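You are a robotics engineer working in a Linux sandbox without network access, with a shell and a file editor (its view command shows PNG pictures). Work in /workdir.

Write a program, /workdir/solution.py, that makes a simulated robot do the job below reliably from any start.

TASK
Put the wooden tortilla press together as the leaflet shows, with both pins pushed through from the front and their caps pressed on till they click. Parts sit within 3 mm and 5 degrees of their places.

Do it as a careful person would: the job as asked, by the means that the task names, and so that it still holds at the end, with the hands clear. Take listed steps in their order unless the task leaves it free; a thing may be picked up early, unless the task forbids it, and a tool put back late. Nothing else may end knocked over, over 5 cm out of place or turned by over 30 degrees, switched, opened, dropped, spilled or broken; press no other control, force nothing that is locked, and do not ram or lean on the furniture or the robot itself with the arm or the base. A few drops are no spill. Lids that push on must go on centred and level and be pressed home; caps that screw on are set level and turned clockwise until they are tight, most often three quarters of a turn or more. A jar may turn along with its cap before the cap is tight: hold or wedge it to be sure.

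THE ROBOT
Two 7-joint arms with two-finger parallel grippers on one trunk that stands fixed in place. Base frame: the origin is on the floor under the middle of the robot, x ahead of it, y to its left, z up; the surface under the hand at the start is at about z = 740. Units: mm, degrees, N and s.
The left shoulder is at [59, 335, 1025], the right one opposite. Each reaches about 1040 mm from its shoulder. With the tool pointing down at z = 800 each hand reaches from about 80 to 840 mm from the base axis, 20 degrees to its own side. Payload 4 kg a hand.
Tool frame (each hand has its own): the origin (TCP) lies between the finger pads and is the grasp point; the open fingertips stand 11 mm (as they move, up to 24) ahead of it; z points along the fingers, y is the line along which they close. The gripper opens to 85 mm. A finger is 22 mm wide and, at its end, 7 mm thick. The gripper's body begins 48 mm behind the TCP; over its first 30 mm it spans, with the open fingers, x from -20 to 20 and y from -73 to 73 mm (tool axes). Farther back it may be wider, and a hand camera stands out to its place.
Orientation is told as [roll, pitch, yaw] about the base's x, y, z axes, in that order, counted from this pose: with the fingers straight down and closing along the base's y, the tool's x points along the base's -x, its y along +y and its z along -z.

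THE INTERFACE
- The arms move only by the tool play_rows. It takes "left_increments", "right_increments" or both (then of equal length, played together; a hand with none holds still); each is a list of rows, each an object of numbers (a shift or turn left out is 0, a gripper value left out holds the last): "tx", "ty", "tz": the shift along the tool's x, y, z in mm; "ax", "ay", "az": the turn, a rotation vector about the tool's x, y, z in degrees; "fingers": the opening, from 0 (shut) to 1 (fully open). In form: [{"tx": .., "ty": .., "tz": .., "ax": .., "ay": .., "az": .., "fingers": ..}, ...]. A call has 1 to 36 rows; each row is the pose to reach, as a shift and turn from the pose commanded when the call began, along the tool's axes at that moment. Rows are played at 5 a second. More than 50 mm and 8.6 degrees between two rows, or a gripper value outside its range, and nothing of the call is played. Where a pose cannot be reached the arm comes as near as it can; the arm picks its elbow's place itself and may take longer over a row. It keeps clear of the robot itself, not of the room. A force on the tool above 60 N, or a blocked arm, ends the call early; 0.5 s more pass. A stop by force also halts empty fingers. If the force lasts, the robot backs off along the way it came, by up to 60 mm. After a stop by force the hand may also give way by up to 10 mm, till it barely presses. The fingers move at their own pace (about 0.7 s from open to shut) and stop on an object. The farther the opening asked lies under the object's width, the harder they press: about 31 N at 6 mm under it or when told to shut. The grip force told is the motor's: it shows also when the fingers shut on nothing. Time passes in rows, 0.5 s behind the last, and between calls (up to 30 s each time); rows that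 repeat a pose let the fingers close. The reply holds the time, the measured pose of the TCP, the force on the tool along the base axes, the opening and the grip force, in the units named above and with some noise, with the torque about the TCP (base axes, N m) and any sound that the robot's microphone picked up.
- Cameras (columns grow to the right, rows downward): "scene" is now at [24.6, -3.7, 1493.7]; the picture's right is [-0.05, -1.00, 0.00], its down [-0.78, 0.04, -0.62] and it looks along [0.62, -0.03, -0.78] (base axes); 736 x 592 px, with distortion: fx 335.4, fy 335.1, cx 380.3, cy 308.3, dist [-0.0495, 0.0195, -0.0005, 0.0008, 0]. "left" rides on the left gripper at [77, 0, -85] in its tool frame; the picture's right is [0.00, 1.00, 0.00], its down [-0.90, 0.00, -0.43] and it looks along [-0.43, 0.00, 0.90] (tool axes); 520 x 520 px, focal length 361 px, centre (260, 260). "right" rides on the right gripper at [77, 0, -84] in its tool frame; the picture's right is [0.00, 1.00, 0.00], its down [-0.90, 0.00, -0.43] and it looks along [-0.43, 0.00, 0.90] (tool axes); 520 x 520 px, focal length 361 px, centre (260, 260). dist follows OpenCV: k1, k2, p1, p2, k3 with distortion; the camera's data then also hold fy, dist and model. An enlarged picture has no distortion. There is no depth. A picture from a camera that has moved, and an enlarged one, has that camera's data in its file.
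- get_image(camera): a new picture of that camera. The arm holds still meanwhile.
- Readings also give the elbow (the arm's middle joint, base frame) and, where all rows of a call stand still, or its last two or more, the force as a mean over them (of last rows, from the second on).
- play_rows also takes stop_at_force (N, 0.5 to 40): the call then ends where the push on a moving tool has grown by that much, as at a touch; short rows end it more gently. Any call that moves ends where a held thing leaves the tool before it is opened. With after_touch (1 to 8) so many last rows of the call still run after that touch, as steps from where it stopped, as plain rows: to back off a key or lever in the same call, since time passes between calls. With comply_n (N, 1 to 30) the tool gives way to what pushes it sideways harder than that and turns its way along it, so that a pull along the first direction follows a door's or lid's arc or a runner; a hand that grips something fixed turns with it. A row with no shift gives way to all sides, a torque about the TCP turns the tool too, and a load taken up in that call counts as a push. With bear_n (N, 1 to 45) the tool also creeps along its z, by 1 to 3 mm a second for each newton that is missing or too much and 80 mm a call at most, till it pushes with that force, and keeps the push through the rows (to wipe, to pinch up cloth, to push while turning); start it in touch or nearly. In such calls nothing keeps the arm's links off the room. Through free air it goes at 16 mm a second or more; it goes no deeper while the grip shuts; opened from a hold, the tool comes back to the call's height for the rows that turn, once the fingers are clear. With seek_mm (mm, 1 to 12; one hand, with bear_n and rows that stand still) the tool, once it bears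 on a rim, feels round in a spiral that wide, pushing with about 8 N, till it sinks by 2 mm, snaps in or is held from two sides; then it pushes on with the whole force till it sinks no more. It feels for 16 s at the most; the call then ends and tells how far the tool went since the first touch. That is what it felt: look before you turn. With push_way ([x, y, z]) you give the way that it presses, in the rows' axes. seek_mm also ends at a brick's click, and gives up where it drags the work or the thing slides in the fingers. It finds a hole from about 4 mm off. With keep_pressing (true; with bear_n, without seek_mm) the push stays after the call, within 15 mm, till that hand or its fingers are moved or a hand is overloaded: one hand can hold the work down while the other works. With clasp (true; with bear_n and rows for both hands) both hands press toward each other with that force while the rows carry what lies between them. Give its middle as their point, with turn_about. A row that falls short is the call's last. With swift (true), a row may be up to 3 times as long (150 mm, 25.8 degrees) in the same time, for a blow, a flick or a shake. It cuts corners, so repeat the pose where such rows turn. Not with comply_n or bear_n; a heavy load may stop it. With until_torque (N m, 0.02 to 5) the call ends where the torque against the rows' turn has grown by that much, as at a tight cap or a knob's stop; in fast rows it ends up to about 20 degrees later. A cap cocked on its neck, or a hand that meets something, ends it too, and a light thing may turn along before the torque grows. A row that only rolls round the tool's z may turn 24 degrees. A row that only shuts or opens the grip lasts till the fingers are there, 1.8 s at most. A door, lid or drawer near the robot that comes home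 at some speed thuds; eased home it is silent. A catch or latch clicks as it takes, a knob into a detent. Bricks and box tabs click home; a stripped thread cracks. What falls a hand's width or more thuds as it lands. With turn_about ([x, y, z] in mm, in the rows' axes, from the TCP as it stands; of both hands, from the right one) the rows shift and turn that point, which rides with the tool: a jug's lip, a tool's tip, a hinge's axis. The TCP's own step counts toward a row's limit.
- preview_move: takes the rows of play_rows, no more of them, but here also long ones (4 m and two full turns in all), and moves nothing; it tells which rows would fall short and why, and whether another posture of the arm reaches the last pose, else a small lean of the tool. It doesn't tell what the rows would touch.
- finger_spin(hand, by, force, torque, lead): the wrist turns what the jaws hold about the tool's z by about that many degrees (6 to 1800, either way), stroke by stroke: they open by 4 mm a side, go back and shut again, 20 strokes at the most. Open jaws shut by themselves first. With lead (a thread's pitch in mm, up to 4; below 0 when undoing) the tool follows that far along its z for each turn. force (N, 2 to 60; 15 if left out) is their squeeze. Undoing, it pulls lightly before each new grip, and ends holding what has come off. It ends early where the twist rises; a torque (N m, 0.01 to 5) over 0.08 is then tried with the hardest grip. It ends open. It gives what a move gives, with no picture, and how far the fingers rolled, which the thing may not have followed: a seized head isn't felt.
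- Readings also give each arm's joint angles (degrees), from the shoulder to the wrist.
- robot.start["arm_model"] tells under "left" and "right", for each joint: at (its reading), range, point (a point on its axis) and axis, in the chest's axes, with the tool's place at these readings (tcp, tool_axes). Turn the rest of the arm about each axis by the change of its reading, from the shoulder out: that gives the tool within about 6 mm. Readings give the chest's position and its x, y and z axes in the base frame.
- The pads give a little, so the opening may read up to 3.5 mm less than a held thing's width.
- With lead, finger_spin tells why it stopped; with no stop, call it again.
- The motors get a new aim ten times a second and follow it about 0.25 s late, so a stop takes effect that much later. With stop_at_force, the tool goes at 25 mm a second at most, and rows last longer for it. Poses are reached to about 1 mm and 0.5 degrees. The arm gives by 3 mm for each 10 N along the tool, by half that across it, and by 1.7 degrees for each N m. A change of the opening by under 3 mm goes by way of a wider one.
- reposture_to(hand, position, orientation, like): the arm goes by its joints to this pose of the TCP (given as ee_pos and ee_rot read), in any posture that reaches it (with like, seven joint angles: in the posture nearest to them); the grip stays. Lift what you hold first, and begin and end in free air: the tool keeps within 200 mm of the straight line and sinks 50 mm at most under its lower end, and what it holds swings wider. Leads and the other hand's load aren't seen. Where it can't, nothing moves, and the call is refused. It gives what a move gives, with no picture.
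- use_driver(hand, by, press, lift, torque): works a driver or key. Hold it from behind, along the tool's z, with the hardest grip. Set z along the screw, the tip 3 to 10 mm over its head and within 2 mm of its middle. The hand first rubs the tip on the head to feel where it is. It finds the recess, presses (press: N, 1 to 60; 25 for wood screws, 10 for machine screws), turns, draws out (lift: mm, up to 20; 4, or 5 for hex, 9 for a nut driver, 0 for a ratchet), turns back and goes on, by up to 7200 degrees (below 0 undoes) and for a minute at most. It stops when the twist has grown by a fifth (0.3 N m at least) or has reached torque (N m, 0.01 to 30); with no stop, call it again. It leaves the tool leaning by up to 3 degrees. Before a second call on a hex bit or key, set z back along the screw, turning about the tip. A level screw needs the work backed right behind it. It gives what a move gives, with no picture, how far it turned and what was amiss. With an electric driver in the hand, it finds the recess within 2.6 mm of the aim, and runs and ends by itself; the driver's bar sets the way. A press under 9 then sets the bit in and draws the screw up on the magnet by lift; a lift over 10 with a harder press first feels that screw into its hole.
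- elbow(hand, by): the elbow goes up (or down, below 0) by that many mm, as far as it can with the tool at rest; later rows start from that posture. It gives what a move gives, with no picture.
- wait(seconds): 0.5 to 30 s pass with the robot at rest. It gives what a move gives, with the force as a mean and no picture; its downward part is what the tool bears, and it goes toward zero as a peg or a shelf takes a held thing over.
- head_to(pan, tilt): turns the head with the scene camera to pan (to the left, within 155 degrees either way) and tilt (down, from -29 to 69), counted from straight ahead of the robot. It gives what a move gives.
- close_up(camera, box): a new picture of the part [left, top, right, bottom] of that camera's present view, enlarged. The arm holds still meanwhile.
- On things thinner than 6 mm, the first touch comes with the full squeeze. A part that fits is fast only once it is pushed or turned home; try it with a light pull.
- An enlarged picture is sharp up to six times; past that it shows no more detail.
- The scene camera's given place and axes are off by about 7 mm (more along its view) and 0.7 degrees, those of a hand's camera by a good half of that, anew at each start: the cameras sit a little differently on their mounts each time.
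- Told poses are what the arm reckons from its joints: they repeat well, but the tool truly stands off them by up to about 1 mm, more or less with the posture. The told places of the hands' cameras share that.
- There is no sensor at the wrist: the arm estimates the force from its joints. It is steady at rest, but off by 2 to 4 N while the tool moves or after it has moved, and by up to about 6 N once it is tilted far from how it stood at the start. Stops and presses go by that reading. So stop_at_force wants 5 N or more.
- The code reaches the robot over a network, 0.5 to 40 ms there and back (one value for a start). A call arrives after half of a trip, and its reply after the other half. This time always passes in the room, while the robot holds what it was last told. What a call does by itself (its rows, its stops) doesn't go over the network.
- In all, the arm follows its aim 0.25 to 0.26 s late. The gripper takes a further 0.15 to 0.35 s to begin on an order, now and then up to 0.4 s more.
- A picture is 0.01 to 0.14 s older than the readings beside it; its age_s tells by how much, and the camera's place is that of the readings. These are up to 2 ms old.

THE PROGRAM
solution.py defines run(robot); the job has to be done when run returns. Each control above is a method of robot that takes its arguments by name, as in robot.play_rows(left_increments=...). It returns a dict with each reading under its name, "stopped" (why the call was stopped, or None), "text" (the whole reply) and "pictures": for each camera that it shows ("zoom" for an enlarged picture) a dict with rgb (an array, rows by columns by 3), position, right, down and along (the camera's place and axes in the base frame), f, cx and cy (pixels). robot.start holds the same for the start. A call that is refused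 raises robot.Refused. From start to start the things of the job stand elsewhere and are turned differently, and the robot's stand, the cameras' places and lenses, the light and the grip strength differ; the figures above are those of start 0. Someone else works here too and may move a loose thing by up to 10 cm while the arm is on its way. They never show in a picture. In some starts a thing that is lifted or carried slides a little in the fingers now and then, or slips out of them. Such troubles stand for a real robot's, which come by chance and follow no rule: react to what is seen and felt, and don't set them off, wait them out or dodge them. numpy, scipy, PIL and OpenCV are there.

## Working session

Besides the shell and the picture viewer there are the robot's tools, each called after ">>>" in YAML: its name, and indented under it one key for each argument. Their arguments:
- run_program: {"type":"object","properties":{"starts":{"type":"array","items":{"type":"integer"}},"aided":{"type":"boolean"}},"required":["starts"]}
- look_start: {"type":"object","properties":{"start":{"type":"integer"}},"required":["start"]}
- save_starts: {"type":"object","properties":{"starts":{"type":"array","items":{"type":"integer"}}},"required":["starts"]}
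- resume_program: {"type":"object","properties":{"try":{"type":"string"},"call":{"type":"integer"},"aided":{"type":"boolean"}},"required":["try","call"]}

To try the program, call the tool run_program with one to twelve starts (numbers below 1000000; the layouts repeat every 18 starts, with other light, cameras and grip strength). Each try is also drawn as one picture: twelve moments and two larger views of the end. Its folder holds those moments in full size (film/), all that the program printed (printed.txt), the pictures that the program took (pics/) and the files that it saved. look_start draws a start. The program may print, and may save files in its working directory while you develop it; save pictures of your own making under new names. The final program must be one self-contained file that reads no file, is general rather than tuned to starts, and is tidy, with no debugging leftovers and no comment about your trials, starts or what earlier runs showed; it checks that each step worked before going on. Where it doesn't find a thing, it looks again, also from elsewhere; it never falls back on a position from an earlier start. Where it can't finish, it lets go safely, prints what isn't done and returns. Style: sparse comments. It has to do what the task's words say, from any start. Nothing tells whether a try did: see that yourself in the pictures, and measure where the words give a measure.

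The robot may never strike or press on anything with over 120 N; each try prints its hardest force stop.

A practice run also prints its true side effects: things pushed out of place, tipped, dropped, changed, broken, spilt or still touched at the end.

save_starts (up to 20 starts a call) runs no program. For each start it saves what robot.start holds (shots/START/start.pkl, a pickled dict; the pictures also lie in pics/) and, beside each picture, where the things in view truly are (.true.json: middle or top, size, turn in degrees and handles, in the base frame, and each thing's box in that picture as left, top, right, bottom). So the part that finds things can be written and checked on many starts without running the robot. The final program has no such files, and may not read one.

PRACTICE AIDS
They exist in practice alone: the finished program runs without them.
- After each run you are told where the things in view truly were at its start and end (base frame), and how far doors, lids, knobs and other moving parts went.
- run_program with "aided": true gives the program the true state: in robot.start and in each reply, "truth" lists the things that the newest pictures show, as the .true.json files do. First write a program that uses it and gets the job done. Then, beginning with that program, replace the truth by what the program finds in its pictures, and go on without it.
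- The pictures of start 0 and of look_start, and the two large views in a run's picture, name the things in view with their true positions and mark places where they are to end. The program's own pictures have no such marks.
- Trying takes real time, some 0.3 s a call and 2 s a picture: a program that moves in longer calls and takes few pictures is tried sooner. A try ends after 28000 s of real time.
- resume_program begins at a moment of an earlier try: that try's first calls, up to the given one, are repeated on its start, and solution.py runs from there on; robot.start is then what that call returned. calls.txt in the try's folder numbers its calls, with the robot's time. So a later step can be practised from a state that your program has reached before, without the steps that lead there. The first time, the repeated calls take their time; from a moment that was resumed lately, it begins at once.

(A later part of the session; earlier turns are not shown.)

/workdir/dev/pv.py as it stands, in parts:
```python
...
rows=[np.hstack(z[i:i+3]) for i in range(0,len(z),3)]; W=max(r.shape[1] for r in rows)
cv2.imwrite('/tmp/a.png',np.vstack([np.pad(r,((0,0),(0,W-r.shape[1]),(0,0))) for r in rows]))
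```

>>> run_program:
  starts: [400,401,402,403,404,405,406,407,408,409,410,411]

```text
start 400: the program ran to its end; ended at 720 s after 368 calls; force stops 0; side effects: none; picture: runs/019_start400/film.png
truly, at the start (base frame, mm): wooden press base middle [641.0, -45.0, 755.0], turned -159.0 degrees; short hinge block middle [386.0, 381.0, 765.0], turned -75.0 degrees; tall lever post middle [570.0, 247.0, 792.0], turned 100.0 degrees; short hinge block middle [486.0, 395.0, 765.0], turned -50.0 degrees; tall lever post middle [524.0, 299.0, 792.0], turned -166.0 degrees; wooden press lid middle [711.0, -406.0, 766.0], turned -114.0 degrees; wooden press lever middle [709.0, 453.0, 753.0], turned -180.0 degrees; wooden hinge pin middle [471.0, -248.0, 761.0], turned -89.0 degrees; wooden hinge pin middle [472.0, -303.0, 761.0], turned -89.0 degrees; pin cap middle [473.0, -363.0, 761.0], turned -89.0 degrees; pin cap middle [474.0, -418.0, 761.0], turned -89.0 degrees; pin rest middle [473.0, -333.0, 750.0], turned -89.0 degrees
truly, at the end (base frame, mm): wooden press base middle [641.0, -45.0, 755.0], turned -159.0 degrees; short hinge block middle [759.0, -32.0, 773.0], turned 21.0 degrees; tall lever post middle [524.0, -58.0, 800.0], turned -159.0 degrees; short hinge block middle [737.0, 24.0, 773.0], turned -159.0 degrees; tall lever post middle [546.0, -114.0, 800.0], turned -159.0 degrees; wooden press lid middle [654.0, -40.0, 796.0], turned -159.0 degrees; wooden press lever middle [655.0, -40.0, 836.0], turned -159.0 degrees; wooden hinge pin middle [746.0, 0.0, 782.0], turned -159.0 degrees; wooden hinge pin middle [533.0, -82.0, 835.0], turned -159.0 degrees; pin cap middle [766.0, -51.0, 782.0], turned -159.0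 degrees; pin cap middle [553.0, -133.0, 835.0], turned -159.0 degrees
The press is assembled.

start 401: the program ran to its end; ended at 914 s after 431 calls; force stops 0; side effects: none; picture: runs/019_start401/film.png
truly, at the start (base frame, mm): wooden press base middle [614.0, -87.0, 755.0], turned 4.0 degrees; short hinge block middle [436.0, -83.0, 765.0], turned 98.0 degrees; tall lever post middle [598.0, 419.0, 792.0], turned -171.0 degrees; short hinge block middle [532.0, 388.0, 765.0], turned 146.0 degrees; tall lever post middle [796.0, 255.0, 792.0], turned 62.0 degrees; wooden press lid middle [742.0, -442.0, 766.0], turned -16.0 degrees; wooden press lever middle [582.0, 114.0, 753.0], turned -27.0 degrees; wooden hinge pin middle [503.0, -316.0, 761.0], turned -83.0 degrees; wooden hinge pin middle [510.0, -371.0, 761.0], turned -83.0 degrees; pin cap middle [517.0, -431.0, 761.0], turned -83.0 degrees; pin cap middle [524.0, -485.0, 761.0], turned -83.0 degrees; pin rest middle [514.0, -401.0, 750.0], turned -83.0 degrees
truly, at the end (base frame, mm): wooden press base middle [614.0, -87.0, 755.0], turned 4.0 degrees; short hinge block middle [730.0, -110.0, 773.0], turned 4.0 degrees; tall lever post middle [502.0, -124.0, 800.0], turned 4.0 degrees; short hinge block middle [726.0, -50.0, 773.0], turned -176.0 degrees; tall lever post middle [497.0, -64.0, 800.0], turned 4.0 degrees; wooden press lid middle [628.0, -86.0, 796.0], turned -176.0 degrees; wooden press lever middle [629.0, -87.0, 836.0], turned -176.0 degrees; wooden hinge pin middle [499.0, -90.0, 835.0], turned -176.0 degrees; wooden hinge pin middle [728.0, -76.0, 782.0], turned -176.0 degrees; pin cap middle [731.0, -131.0, 782.0], turned -176.0 degrees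; pin cap middle [503.0, -145.0, 835.0], turned -176.0 degrees
Setback with the lid: the fingers missed the lid.
Setback with the lid: the lid slipped out of the fingers.
Setback with the lever: the lever slipped out of the fingers.
Setback while clearing: the right hand did not get there: stopped in row 1 (right hand): the held thing left the tool; the commanded pose is now the measured one.
The press is assembled.

start 402: the program ran to its end; ended at 741 s after 366 calls; force stops 0; side effects: none; picture: runs/019_start402/film.png
truly, at the start (base frame, mm): wooden press base middle [628.0, 54.0, 755.0], turned 29.0 degrees; short hinge block middle [477.0, 253.0, 765.0], turned -107.0 degrees; tall lever post middle [627.0, 462.0, 792.0], turned -66.0 degrees; short hinge block middle [503.0, 341.0, 765.0], turned -118.0 degrees; tall lever post middle [763.0, 416.0, 792.0], turned -64.0 degrees; wooden press lid middle [738.0, -281.0, 766.0], turned -63.0 degrees; wooden press lever middle [738.0, 283.0, 753.0], turned -171.0 degrees; wooden hinge pin middle [492.0, -196.0, 761.0], turned -89.0 degrees; wooden hinge pin middle [493.0, -251.0, 761.0], turned -89.0 degrees; pin cap middle [494.0, -312.0, 761.0], turned -89.0 degrees; pin cap middle [495.0, -367.0, 761.0], turned -89.0 degrees; pin rest middle [493.0, -281.0, 750.0], turned -89.0 degrees
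truly, at the end (base frame, mm): wooden press base middle [628.0, 54.0, 755.0], turned 29.0 degrees; short hinge block middle [713.0, 136.0, 773.0], turned 29.0 degrees; tall lever post middle [543.0, -29.0, 800.0], turned 29.0 degrees; short hinge block middle [743.0, 83.0, 773.0], turned 29.0 degrees; tall lever post middle [513.0, 24.0, 800.0], turned -151.0 degrees; wooden press lid middle [640.0, 60.0, 796.0], turned -151.0 degrees; wooden press lever middle [641.0, 60.0, 836.0], turned -151.0 degrees; wooden hinge pin middle [726.0, 113.0, 782.0], turned -151.0 degrees; wooden hinge pin middle [526.0, 1.0, 835.0], turned -151.0 degrees; pin cap middle [753.0, 65.0, 782.0], turned -151.0 degrees; pin cap middle [553.0, -47.0, 835.0], turned -151.0 degrees
The press is assembled.

start 403: the program ran to its end; ended at 766 s after 390 calls; force stops 0; side effects: none; picture: runs/019_start403/film.png
truly, at the start (base frame, mm): wooden press base middle [498.0, -84.0, 755.0], turned -90.0 degrees; short hinge block middle [581.0, 406.0, 765.0], turned 77.0 degrees; tall lever post middle [494.0, 119.0, 792.0], turned -69.0 degrees; short hinge block middle [434.0, 206.0, 765.0], turned -173.0 degrees; tall lever post middle [357.0, 82.0, 792.0], turned 78.0 degrees; wooden press lid middle [621.0, -384.0, 766.0], turned 97.0 degrees; wooden press lever middle [278.0, 121.0, 753.0], turned 89.0 degrees; wooden hinge pin middle [398.0, -323.0, 761.0], turned -108.0 degrees; wooden hinge pin middle [381.0, -375.0, 761.0], turned -108.0 degrees; pin cap middle [362.0, -432.0, 761.0], turned -108.0 degrees; pin cap middle [345.0, -485.0, 761.0], turned -108.0 degrees; leaflet middle [741.0, 31.0, 873.0], turned -90.0 degrees; pin rest middle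 [372.0, -403.0, 750.0], turned -108.0 degrees
truly, at the end (base frame, mm): wooden press base middle [499.0, -83.0, 755.0], turned -89.0 degrees; tall lever post middle [471.0, -198.0, 800.0], turned -89.0 degrees; short hinge block middle [468.0, 31.0, 773.0], turned 91.0 degrees; tall lever post middle [531.0, -197.0, 800.0], turned 90.0 degrees; wooden press lid middle [499.0, -69.0, 796.0], turned -89.0 degrees; wooden press lever middle [500.0, -68.0, 836.0], turned -90.0 degrees; wooden hinge pin middle [494.0, 31.0, 782.0], turned -89.0 degrees; wooden hinge pin middle [497.0, -198.0, 835.0], turned -89.0 degrees; pin cap middle [549.0, 32.0, 782.0], turned -89.0 degrees; pin cap middle [552.0, -197.0, 835.0], turned -89.0 degrees
Setback with the lever: the lever slipped out of the fingers.
Setback while clearing: the left hand did not get there: stopped in row 1 (left hand): the held thing left the tool; the commanded pose is now the measured one.
The press is assembled.

start 404: the program ran to its end; ended at 810 s after 401 calls; force stops 0; side effects: none; picture: runs/019_start404/film.png
truly, at the start (base frame, mm): wooden press base middle [720.0, -21.0, 755.0], turned 89.0 degrees; short hinge block middle [835.0, 338.0, 765.0], turned 170.0 degrees; tall lever post middle [438.0, 346.0, 792.0], turned 30.0 degrees; short hinge block middle [590.0, 101.0, 765.0], turned 141.0 degrees; tall lever post middle [699.0, 457.0, 792.0], turned -75.0 degrees; wooden press lid middle [733.0, -350.0, 766.0], turned -38.0 degrees; wooden press lever middle [566.0, 260.0, 753.0], turned 4.0 degrees; wooden hinge pin middle [494.0, -270.0, 761.0], turned -93.0 degrees; wooden hinge pin middle [491.0, -325.0, 761.0], turned -93.0 degrees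; pin cap middle [489.0, -385.0, 761.0], turned -93.0 degrees; pin cap middle [486.0, -440.0, 761.0], turned -93.0 degrees; pin rest middle [490.0, -355.0, 750.0], turned -93.0 degrees
truly, at the end (base frame, mm): wooden press base middle [721.0, -21.0, 755.0], turned 90.0 degrees; short hinge block middle [692.0, 94.0, 773.0], turned 90.0 degrees; tall lever post middle [749.0, -135.0, 800.0], turned -90.0 degrees; short hinge block middle [752.0, 94.0, 773.0], turned 90.0 degrees; tall lever post middle [690.0, -135.0, 800.0], turned -90.0 degrees; wooden press lid middle [721.0, -6.0, 796.0], turned -91.0 degrees; wooden press lever middle [721.0, -5.0, 836.0], turned -91.0 degrees; wooden hinge pin middle [717.0, 94.0, 782.0], turned -90.0 degrees; wooden hinge pin middle [716.0, -135.0, 835.0], turned -90.0 degrees; pin cap middle [772.0, 94.0, 782.0], turned -90.0 degrees; pin cap middle [771.0, -135.0, 835.0], turned -90.0 degrees
The press is assembled.

start 405: the program ran to its end; ended at 970 s after 465 calls; force stops 0; side effects: none; picture: runs/019_start405/film.png
truly, at the start (base frame, mm): wooden press base middle [741.0, -104.0, 755.0], turned -102.0 degrees; short hinge block middle [614.0, 195.0, 765.0], turned 137.0 degrees; tall lever post middle [673.0, 263.0, 792.0], turned -162.0 degrees; tall lever post middle [530.0, 258.0, 792.0], turned -148.0 degrees; wooden press lid middle [765.0, -417.0, 766.0], turned -20.0 degrees; wooden press lever middle [658.0, 115.0, 753.0], turned -5.0 degrees; wooden hinge pin middle [555.0, -275.0, 761.0], turned -90.0 degrees; wooden hinge pin middle [555.0, -330.0, 761.0], turned -90.0 degrees; pin cap middle [555.0, -391.0, 761.0], turned -90.0 degrees; pin cap middle [555.0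, -446.0, 761.0], turned -90.0 degrees; pin rest middle [555.0, -360.0, 750.0], turned -90.0 degrees
truly, at the end (base frame, mm): wooden press base middle [677.0, -92.0, 755.0], turned -98.0 degrees; short hinge block middle [723.0, 17.0, 773.0], turned 82.0 degrees; tall lever post middle [631.0, -202.0, 800.0], turned -98.0 degrees; short hinge block middle [663.0, 25.0, 773.0], turned 82.0 degrees; tall lever post middle [691.0, -210.0, 800.0], turned -98.0 degrees; wooden press lid middle [679.0, -78.0, 796.0], turned -98.0 degrees; wooden press lever middle [679.0, -78.0, 836.0], turned -98.0 degrees; wooden hinge pin middle [689.0, 22.0, 782.0], turned -98.0 degrees; wooden hinge pin middle [657.0, -205.0, 835.0], turned -98.0 degrees; pin cap middle [744.0, 14.0, 782.0], turned -98.0 degrees; pin cap middle [711.0, -213.0, 835.0], turned -98.0 degrees
Setback with the lever: the lever slipped out of the fingers.
The press is assembled.

start 406: the program ran to its end; ended at 829 s after 399 calls; force stops 0; side effects: none; picture: runs/019_start406/film.png
truly, at the start (base frame, mm): wooden press base middle [426.0, 69.0, 755.0], turned -180.0 degrees; short hinge block middle [588.0, 324.0, 765.0], turned -27.0 degrees; tall lever post middle [525.0, 217.0, 792.0], turned 52.0 degrees; short hinge block middle [525.0, 271.0, 765.0], turned 178.0 degrees; tall lever post middle [470.0, 413.0, 792.0], turned -73.0 degrees; wooden press lid middle [561.0, -218.0, 766.0], turned 83.0 degrees; wooden press lever middle [361.0, 347.0, 753.0], turned -76.0 degrees; wooden hinge pin middle [360.0, -170.0, 761.0], turned -93.0 degrees; wooden hinge pin middle [358.0, -225.0, 761.0], turned -93.0 degrees; pin cap middle [355.0, -285.0,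 761.0], turned -93.0 degrees; pin cap middle [352.0, -340.0, 761.0], turned -93.0 degrees; pin rest middle [356.0, -255.0, 750.0], turned -93.0 degrees
truly, at the end (base frame, mm): wooden press base middle [426.0, 69.0, 755.0], turned -180.0 degrees; short hinge block middle [540.0, 40.0, 773.0], turned 0.0 degrees; tall lever post middle [312.0, 98.0, 800.0], turned -180.0 degrees; short hinge block middle [540.0, 100.0, 773.0], turned -179.0 degrees; tall lever post middle [312.0, 38.0, 800.0], turned 0.0 degrees; wooden press lid middle [440.0, 69.0, 796.0], turned -180.0 degrees; wooden press lever middle [442.0, 69.0, 836.0], turned 180.0 degrees; wooden hinge pin middle [540.0, 74.0, 782.0], turned -180.0 degrees; wooden hinge pin middle [312.0, 73.0, 835.0], turned -180.0 degrees; pin cap middle [540.0, 19.0, 782.0], turned -180.0 degrees; pin cap middle [312.0, 18.0, 835.0], turned -180.0 degrees
Setback with the lever pin: the left hand did not get there: out of reach.
The press is assembled.

start 407: the program ran to its end; ended at 774 s after 367 calls; force stops 0; side effects: none; picture: runs/019_start407/film.png
truly, at the start (base frame, mm): wooden press base middle [649.0, -64.0, 755.0], turned 106.0 degrees; short hinge block middle [544.0, 265.0, 765.0], turned 17.0 degrees; tall lever post middle [753.0, 264.0, 792.0], turned 146.0 degrees; short hinge block middle [761.0, 380.0, 765.0], turned 59.0 degrees; tall lever post middle [607.0, 253.0, 792.0], turned -4.0 degrees; wooden press lid middle [805.0, -417.0, 766.0], turned 98.0 degrees; wooden press lever middle [640.0, 173.0, 753.0], turned 166.0 degrees; wooden hinge pin middle [548.0, -284.0, 761.0], turned -75.0 degrees; wooden hinge pin middle [562.0, -337.0, 761.0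], turned -75.0 degrees; pin cap middle [578.0, -396.0, 761.0], turned -75.0 degrees; pin cap middle [592.0, -449.0, 761.0], turned -75.0 degrees; pin rest middle [570.0, -366.0, 750.0], turned -75.0 degrees
truly, at the end (base frame, mm): wooden press base middle [650.0, -64.0, 755.0], turned 106.0 degrees; short hinge block middle [591.0, 38.0, 773.0], turned -74.0 degrees; tall lever post middle [710.0, -166.0, 800.0], turned 106.0 degrees; short hinge block middle [648.0, 54.0, 773.0], turned -74.0 degrees; tall lever post middle [652.0, -182.0, 800.0], turned -75.0 degrees; wooden press lid middle [647.0, -50.0, 796.0], turned -75.0 degrees; wooden press lever middle [647.0, -49.0, 836.0], turned -75.0 degrees; wooden hinge pin middle [616.0, 45.0, 782.0], turned -74.0 degrees; wooden hinge pin middle [677.0, -176.0, 835.0], turned -74.0 degrees; pin cap middle [730.0, -161.0, 835.0], turned -74.0 degrees
The press is assembled.

start 408: the program ran to its end; ended at 747 s after 372 calls; force stops 0; side effects: none; picture: runs/019_start408/film.png
truly, at the start (base frame, mm): wooden press base middle [642.0, -121.0, 755.0], turned 12.0 degrees; short hinge block middle [478.0, 340.0, 765.0], turned 153.0 degrees; tall lever post middle [590.0, 128.0, 792.0], turned -141.0 degrees; short hinge block middle [438.0, 168.0, 765.0], turned 151.0 degrees; tall lever post middle [690.0, 92.0, 792.0], turned 147.0 degrees; wooden press lid middle [751.0, -430.0, 766.0], turned 141.0 degrees; wooden press lever middle [628.0, 330.0, 753.0], turned -100.0 degrees; wooden hinge pin middle [523.0, -291.0, 761.0], turned -94.0 degrees; wooden hinge pin middle [519.0, -346.0, 761.0], turned -94.0 degrees; pin cap middle [515.0, -406.0, 761.0], turned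 -94.0 degrees; pin cap middle [511.0, -461.0, 761.0], turned -94.0 degrees; pin rest middle [517.0, -375.0, 750.0], turned -94.0 degrees
truly, at the end (base frame, mm): wooden press base middle [642.0, -120.0, 755.0], turned 12.0 degrees; short hinge block middle [747.0, -67.0, 773.0], turned 12.0 degrees; tall lever post middle [536.0, -174.0, 800.0], turned 12.0 degrees; short hinge block middle [759.0, -125.0, 773.0], turned 12.0 degrees; tall lever post middle [523.0, -115.0, 800.0], turned -168.0 degrees; wooden press lid middle [655.0, -117.0, 796.0], turned -168.0 degrees; wooden press lever middle [655.0, -117.0, 836.0], turned -168.0 degrees; wooden hinge pin middle [752.0, -92.0, 782.0], turned -168.0 degrees; wooden hinge pin middle [528.0, -140.0, 835.0], turned -168.0 degrees; pin cap middle [764.0, -146.0, 782.0], turned -168.0 degrees; pin cap middle [540.0, -194.0, 835.0], turned -168.0 degrees
The press is assembled.

start 409: the program ran to its end; ended at 777 s after 405 calls; force stops 0; side effects: none; picture: runs/019_start409/film.png
truly, at the start (base frame, mm): wooden press base middle [684.0, 70.0, 755.0], turned -76.0 degrees; short hinge block middle [411.0, -74.0, 765.0], turned -32.0 degrees; tall lever post middle [421.0, 232.0, 792.0], turned 96.0 degrees; short hinge block middle [667.0, 263.0, 765.0], turned -148.0 degrees; tall lever post middle [503.0, 280.0, 792.0], turned -79.0 degrees; wooden press lid middle [699.0, -364.0, 766.0], turned -10.0 degrees; wooden press lever middle [503.0, 100.0, 753.0], turned 97.0 degrees; wooden hinge pin middle [487.0, -225.0, 761.0], turned -95.0 degrees; wooden hinge pin middle [482.0, -279.0, 761.0], turned -95.0 degrees; pin cap middle [476.0, -340.0, 761.0], turned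 -95.0 degrees; pin cap middle [471.0, -394.0, 761.0], turned -95.0 degrees; pin rest middle [479.0, -309.0, 750.0], turned -95.0 degrees
truly, at the end (base frame, mm): wooden press base middle [684.0, 70.0, 755.0], turned -76.0 degrees; short hinge block middle [628.0, 174.0, 773.0], turned 104.0 degrees; tall lever post middle [682.0, -49.0, 800.0], turned 103.0 degrees; short hinge block middle [687.0, 188.0, 773.0], turned -76.0 degrees; tall lever post middle [741.0, -35.0, 800.0], turned -76.0 degrees; wooden press lid middle [681.0, 84.0, 796.0], turned -76.0 degrees; wooden press lever middle [681.0, 84.0, 836.0], turned -77.0 degrees; wooden hinge pin middle [653.0, 180.0, 782.0], turned -76.0 degrees; wooden hinge pin middle [707.0, -43.0, 835.0], turned -77.0 degrees; pin cap middle [707.0, 193.0, 782.0], turned -76.0 degrees; pin cap middle [761.0, -30.0, 835.0], turned -77.0 degrees
Setback with the lid: the fingers missed the lid.
The press is assembled.

start 410: the program ran to its end; ended at 739 s after 369 calls; force stops 0; side effects: none; picture: runs/019_start410/film.png
truly, at the start (base frame, mm): wooden press base middle [585.0, -6.0, 755.0], turned 4.0 degrees; short hinge block middle [417.0, 270.0, 765.0], turned -80.0 degrees; tall lever post middle [722.0, 302.0, 792.0], turned -118.0 degrees; short hinge block middle [567.0, 553.0, 765.0], turned 103.0 degrees; tall lever post middle [578.0, 488.0, 792.0], turned 106.0 degrees; wooden press lid middle [795.0, -324.0, 766.0], turned 152.0 degrees; wooden press lever middle [544.0, 313.0, 753.0], turned 114.0 degrees; wooden hinge pin middle [475.0, -167.0, 761.0], turned -104.0 degrees; wooden hinge pin middle [462.0, -221.0, 761.0], turned -104.0 degrees; pin cap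 middle [448.0, -279.0, 761.0], turned -104.0 degrees; pin cap middle [435.0, -333.0, 761.0], turned -104.0 degrees; pin rest middle [455.0, -250.0, 750.0], turned -104.0 degrees
truly, at the end (base frame, mm): wooden press base middle [585.0, -6.0, 755.0], turned 4.0 degrees; short hinge block middle [697.0, 32.0, 773.0], turned -176.0 degrees; tall lever post middle [469.0, 16.0, 800.0], turned 4.0 degrees; short hinge block middle [701.0, -27.0, 773.0], turned -176.0 degrees; tall lever post middle [473.0, -44.0, 800.0], turned -176.0 degrees; wooden press lid middle [599.0, -5.0, 796.0], turned -176.0 degrees; wooden press lever middle [601.0, -6.0, 836.0], turned -176.0 degrees; wooden hinge pin middle [699.0, 6.0, 782.0], turned -176.0 degrees; wooden hinge pin middle [471.0, -10.0, 835.0], turned -176.0 degrees; pin cap middle [703.0, -49.0, 782.0], turned -176.0 degrees; pin cap middle [475.0, -65.0, 835.0], turned -176.0 degrees
The press is assembled.

start 411: the program ran to its end; ended at 767 s after 382 calls; force stops 0; side effects: none; picture: runs/019_start411/film.png
truly, at the start (base frame, mm): wooden press base middle [484.0, 11.0, 755.0], turned -31.0 degrees; short hinge block middle [332.0, 357.0, 765.0], turned -44.0 degrees; tall lever post middle [294.0, 411.0, 792.0], turned -133.0 degrees; short hinge block middle [284.0, 178.0, 765.0], turned 86.0 degrees; tall lever post middle [535.0, 320.0, 792.0], turned 80.0 degrees; wooden press lid middle [616.0, -357.0, 766.0], turned -75.0 degrees; wooden press lever middle [462.0, 243.0, 753.0], turned 176.0 degrees; wooden hinge pin middle [332.0, -196.0, 761.0], turned -89.0 degrees; wooden hinge pin middle [333.0, -251.0, 761.0], turned -89.0 degrees; pin cap middle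 [333.0, -312.0, 761.0], turned -89.0 degrees; pin cap middle [334.0, -367.0, 761.0], turned -89.0 degrees; pin rest middle [333.0, -281.0, 750.0], turned -89.0 degrees
truly, at the end (base frame, mm): wooden press base middle [489.0, 18.0, 755.0], turned -34.0 degrees; short hinge block middle [412.0, 108.0, 773.0], turned -34.0 degrees; tall lever post middle [601.0, -21.0, 800.0], turned -35.0 degrees; short hinge block middle [378.0, 58.0, 773.0], turned -34.0 degrees; tall lever post middle [567.0, -71.0, 800.0], turned 146.0 degrees; wooden press lid middle [478.0, 27.0, 796.0], turned -35.0 degrees; wooden press lever middle [477.0, 27.0, 836.0], turned -34.0 degrees; wooden hinge pin middle [393.0, 80.0, 782.0], turned -34.0 degrees; wooden hinge pin middle [581.0, -51.0, 835.0], turned -34.0 degrees; pin cap middle [424.0, 125.0, 782.0], turned -34.0 degrees; pin cap middle [612.0, -5.0, 835.0], turned -34.0 degrees
The press is assembled.
```

```bash
cd /workdir; cmp solution.py runs/019_start400/solution.py && echo same; ls runs/019_start401 runs/019_start401/film; cat > /tmp/chk.py <<'E'
import numpy as np
# end truth as reported: base; blocks; posts; lid; lever; pins; caps  (x, y, z, turned)
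D={
400:dict(base=(641,-45,755,-159),block=[(759,-32,773,21),(737,24,773,-159)],post=[(524,-58,800,-159),(546,-114,800,-159)],lid=[(654,-40,796,-159)],lever=[(655,-40,836,-159)],pin=[(746,0,782,-159),(533,-82,835,-159)],cap=[(766,-51,782,-159),(553,-133,835,-159)]),
401:dict(base=(614,-87,755,4),block=[(730,-110,773,4),(726,-50,773,-176)],post=[(502,-124,800,4),(497,-64,800,4)],lid=[(628,-86,796,-176)],lever=[(629,-87,836,-176)],pin=[(499,-90,835,-176),(728,-76,782,-176)],cap=[(731,-131,782,-176),(503,-145,835,-176)]),
402:dict(base=(628,54,755,29),block=[(713,136,773,29),(743,83,773,29)],post=[(543,-29,800,29),(513,24,800,-151)],lid=[(640,60,796,-151)],lever=[(641,60,836,-151)],pin=[(726,113,782,-151),(526,1,835,-151)],cap=[(753,65,782,-151),(553,-47,835,-151)]),
403:dict(base=(499,-83,755,-89),block=[(468,31,773,91)],post=[(471,-198,800,-89),(531,-197,800,90)],lid=[(499,-69,796,-89)],lever=[(500,-68,836,-90)],pin=[(494,31,782,-89),(497,-198,835,-89)],cap=[(549,32,782,-89),(552,-197,835,-89)]),
404:dict(base=(721,-21,755,90),block=[(692,94,773,90),(752,94,773,90)],post=[(749,-135,800,-90),(690,-135,800,-90)],lid=[(721,-6,796,-91)],lever=[(721,-5,836,-91)],pin=[(717,94,782,-90),(716,-135,835,-90)],cap=[(772,94,782,-90),(771,-135,835,-90)]),
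405:dict(base=(677,-92,755,-98),block=[(723,17,773,82),(663,25,773,82)],post=[(631,-202,800,-98),(691,-210,800,-98)],lid=[(679,-78,796,-98)],lever=[(679,-78,836,-98)],pin=[(689,22,782,-98),(657,-205,835,-98)],cap=[(744,14,782,-98),(711,-213,835,-98)]),
406:dict(base=(426,69,755,-180),block=[(540,40,773,0),(540,100,773,-179)],post=[(312,98,800,-180),(312,38,800,0)],lid=[(440,69,796,-180)],lever=[(442,69,836,180)],pin=[(540,74,782,-180),(312,73,835,-180)],cap=[(540,19,782,-180),(312,18,835,-180)]),
407:dict(base=(650,-64,755,106),block=[(591,38,773,-74),(648,54,773,-74)],post=[(710,-166,800,106),(652,-182,800,-75)],lid=[(647,-50,796,-75)],lever=[(647,-49,836,-75)],pin=[(616,45,782,-74),(677,-176,835,-74)],cap=[(730,-161,835,-74)]),
408:dict(base=(642,-120,755,12),block=[(747,-67,773,12),(759,-125,773,12)],post=[(536,-174,800,12),(523,-115,800,-168)],lid=[(655,-117,796,-168)],lever=[(655,-117,836,-168)],pin=[(752,-92,782,-168),(528,-140,835,-168)],cap=[(764,-146,782,-168),(540,-194,835,-168)]),
409:dict(base=(684,70,755,-76),block=[(628,174,773,104),(687,188,773,-76)],post=[(682,-49,800,103),(741,-35,800,-76)],lid=[(681,84,796,-76)],lever=[(681,84,836,-77)],pin=[(653,180,782,-76),(707,-43,835,-77)],cap=[(707,193,782,-76),(761,-30,835,-77)]),
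410:dict(base=(585,-6,755,4),block=[(697,32,773,-176),(701,-27,773,-176)],post=[(469,16,800,4),(473,-44,800,-176)],lid=[(599,-5,796,-176)],lever=[(601,-6,836,-176)],pin=[(699,6,782,-176),(471,-10,835,-176)],cap=[(703,-49,782,-176),(475,-65,835,-176)]),
411:dict(base=(489,18,755,-34),block=[(412,108,773,-34),(378,58,773,-34)],post=[(601,-21,800,-35),(567,-71,800,146)],lid=[(478,27,796,-35)],lever=[(477,27,836,-34)],pin=[(393,80,782,-34),(581,-51,835,-34)],cap=[(424,125,782,-34),(612,-5,835,-34)])}
N=dict(block=[(-114.3,y,773) for y in(30,-30)],post=[(114.3,y,800) for y in(30,-30)],lid=[(-14.3,0,796)],lever=[(-15.2,0,836)],pin=[(-114.3,-4,782),(114.3,-4,836)],cap=[(-114.3,50.5,782),(114.3,50.5,836)])
for s,d in D.items():
    bx,by,_,yaw=d['base']; flip=abs((d['lid'][0][3]-yaw+180)%360-180)>90; yaw+=180*flip; a=np.radians(yaw); R=np.array([[np.cos(a),np.sin(a),0],[-np.sin(a),np.cos(a),0],[0,0,1]])
    out=[]
    for k in N:
        e=[min(np.linalg.norm(R@(np.array(p[:3])-(bx,by,0))-n) for n in N[k]) for p in d[k]]; t=[abs((p[3]-yaw+90)%180-90) for p in d[k]]
        out.append(f'{k}x{len(e)} {max(e):.1f}mm/{max(t):.0f}d')
    print(s,'flip' if flip else 'same',' '.join(out))
E
python3 /tmp/chk.py
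```

```text
same
runs/019_start401:
calls.txt
film
film.png
pics
printed.txt
solution.py

runs/019_start401/film:
00_0s.png
01_52s.png
02_115s.png
03_182s.png
04_256s.png
05_335s.png
06_488s.png
07_561s.png
08_613s.png
09_675s.png
10_814s.png
11_914s.png
400 same blockx2 0.5mm/0d postx2 1.0mm/0d lidx1 0.4mm/0d leverx1 0.5mm/0d pinx2 1.0mm/0d capx2 1.2mm/0d
401 flip blockx2 1.1mm/0d postx2 1.4mm/0d lidx1 0.3mm/0d leverx1 1.1mm/0d pinx2 1.6mm/0d capx2 1.7mm/0d
402 flip blockx2 0.5mm/0d postx2 1.4mm/0d lidx1 1.1mm/0d leverx1 1.4mm/0d pinx2 1.5mm/0d capx2 1.8mm/0d
403 same blockx1 1.0mm/0d postx2 0.2mm/1d lidx1 0.4mm/0d leverx1 1.3mm/1d pinx2 1.2mm/0d capx2 1.5mm/0d
404 flip blockx2 1.2mm/0d postx2 2.0mm/0d lidx1 0.7mm/1d leverx1 0.8mm/1d pinx2 1.4mm/0d capx2 1.2mm/0d
405 same blockx2 0.4mm/0d postx2 1.1mm/0d lidx1 0.2mm/0d leverx1 1.1mm/0d pinx2 1.1mm/0d capx2 1.3mm/0d
406 same blockx2 1.0mm/1d postx2 1.0mm/0d lidx1 0.3mm/0d leverx1 0.8mm/0d pinx2 1.0mm/0d capx2 1.2mm/0d
407 flip blockx2 1.4mm/0d postx2 0.7mm/1d lidx1 1.0mm/1d leverx1 1.3mm/1d pinx2 1.6mm/0d capx1 1.4mm/0d
408 flip blockx2 1.2mm/0d postx2 1.1mm/0d lidx1 1.0mm/0d leverx1 1.9mm/0d pinx2 1.7mm/0d capx2 1.5mm/0d
409 same blockx2 1.6mm/0d postx2 1.4mm/1d lidx1 0.5mm/0d leverx1 1.0mm/1d pinx2 1.7mm/1d capx2 1.7mm/1d
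410 flip blockx2 1.0mm/0d postx2 0.1mm/0d lidx1 0.3mm/0d leverx1 1.4mm/0d pinx2 1.0mm/0d capx2 1.3mm/0d
411 same blockx2 1.6mm/0d postx2 0.5mm/1d lidx1 1.3mm/1d leverx1 0.8mm/0d pinx2 2.1mm/0d capx2 1.9mm/0d
```

View /workdir/runs/019_start401/film.png

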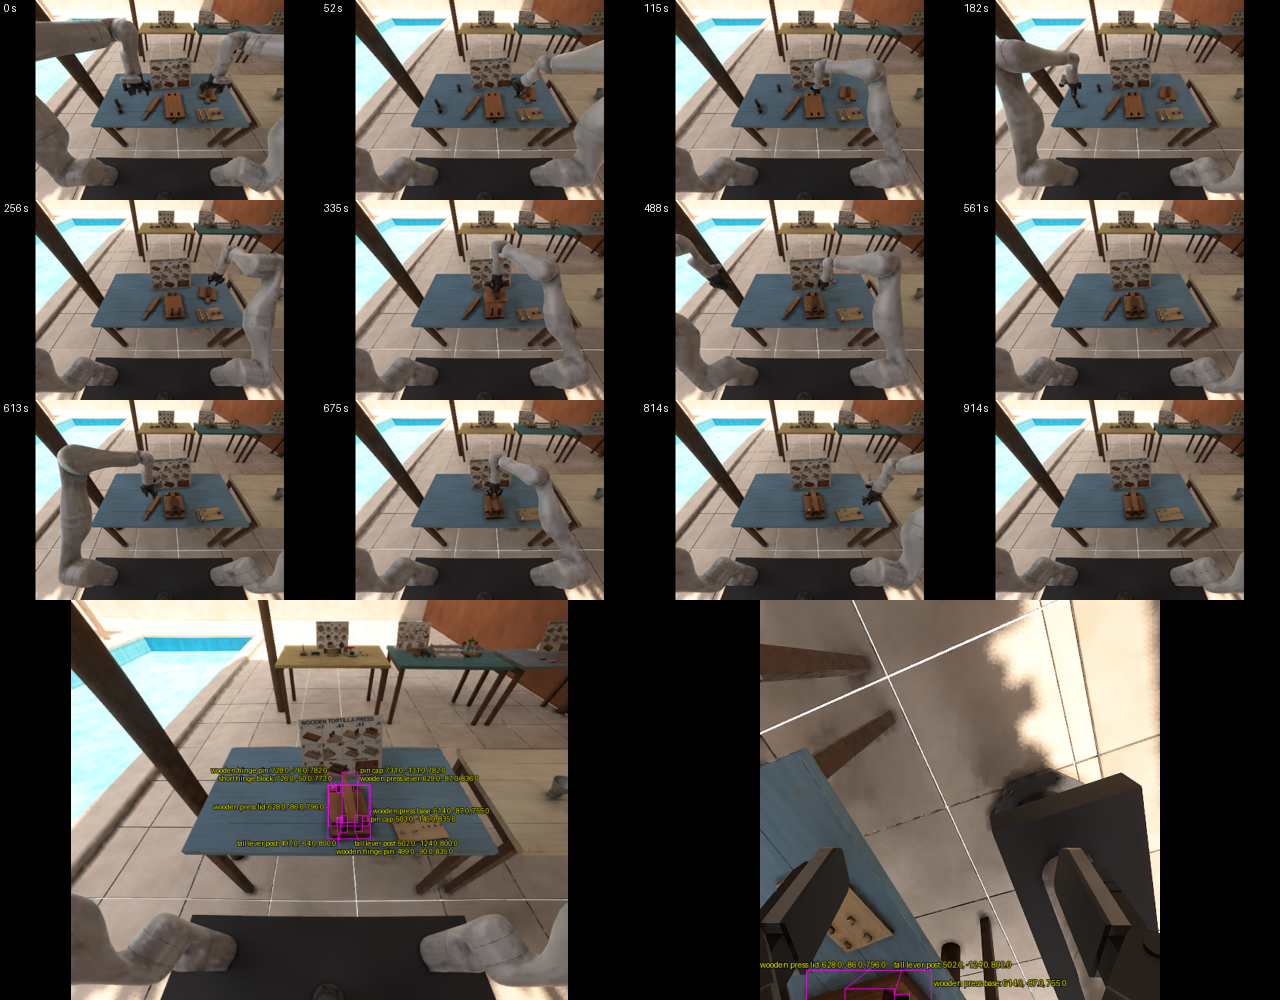

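```bash
cd /workdir; python3 - <<'E'
import cv2,os,glob,numpy as np
rows=[]
for s in (403,407):
    fs=[f for f in sorted(glob.glob(f'runs/019_start{s}/pics/*.png'))]
    hand=[f for f in fs if f.endswith(('left.png','right.png'))][-1]; i=fs.index(hand); print(s,fs[i-1:i+2])
    prev=[f for f in fs[:i] if f.endswith(('left.png','right.png'))][-1]
    rows.append(np.hstack([cv2.resize(im,None,fx=520/im.shape[0],fy=520/im.shape[0]) for im in map(cv2.imread,(hand,fs[i+1],prev))]))
cv2.imwrite('/tmp/a.png',np.vstack(rows))
E
ls pics | head -20; ls runs | head -12; ls /tmp/*leaf* /tmp/*lf* 2>/dev/null; grep -c . runs/019_start40[37]/calls.txt
```

```text
403 ['runs/019_start403/pics/409_zoom.png', 'runs/019_start403/pics/423_right.png', 'runs/019_start403/pics/424_zoom.png']
407 ['runs/019_start407/pics/386_zoom.png', 'runs/019_start407/pics/400_right.png', 'runs/019_start407/pics/401_zoom.png']
002_start0
003_start3
004_start3
005_start3
006_start3
007_start21
008_start21
009_start21
010_start0
010_start1
010_start10
010_start11
runs/019_start403/calls.txt:390
runs/019_start407/calls.txt:367
```

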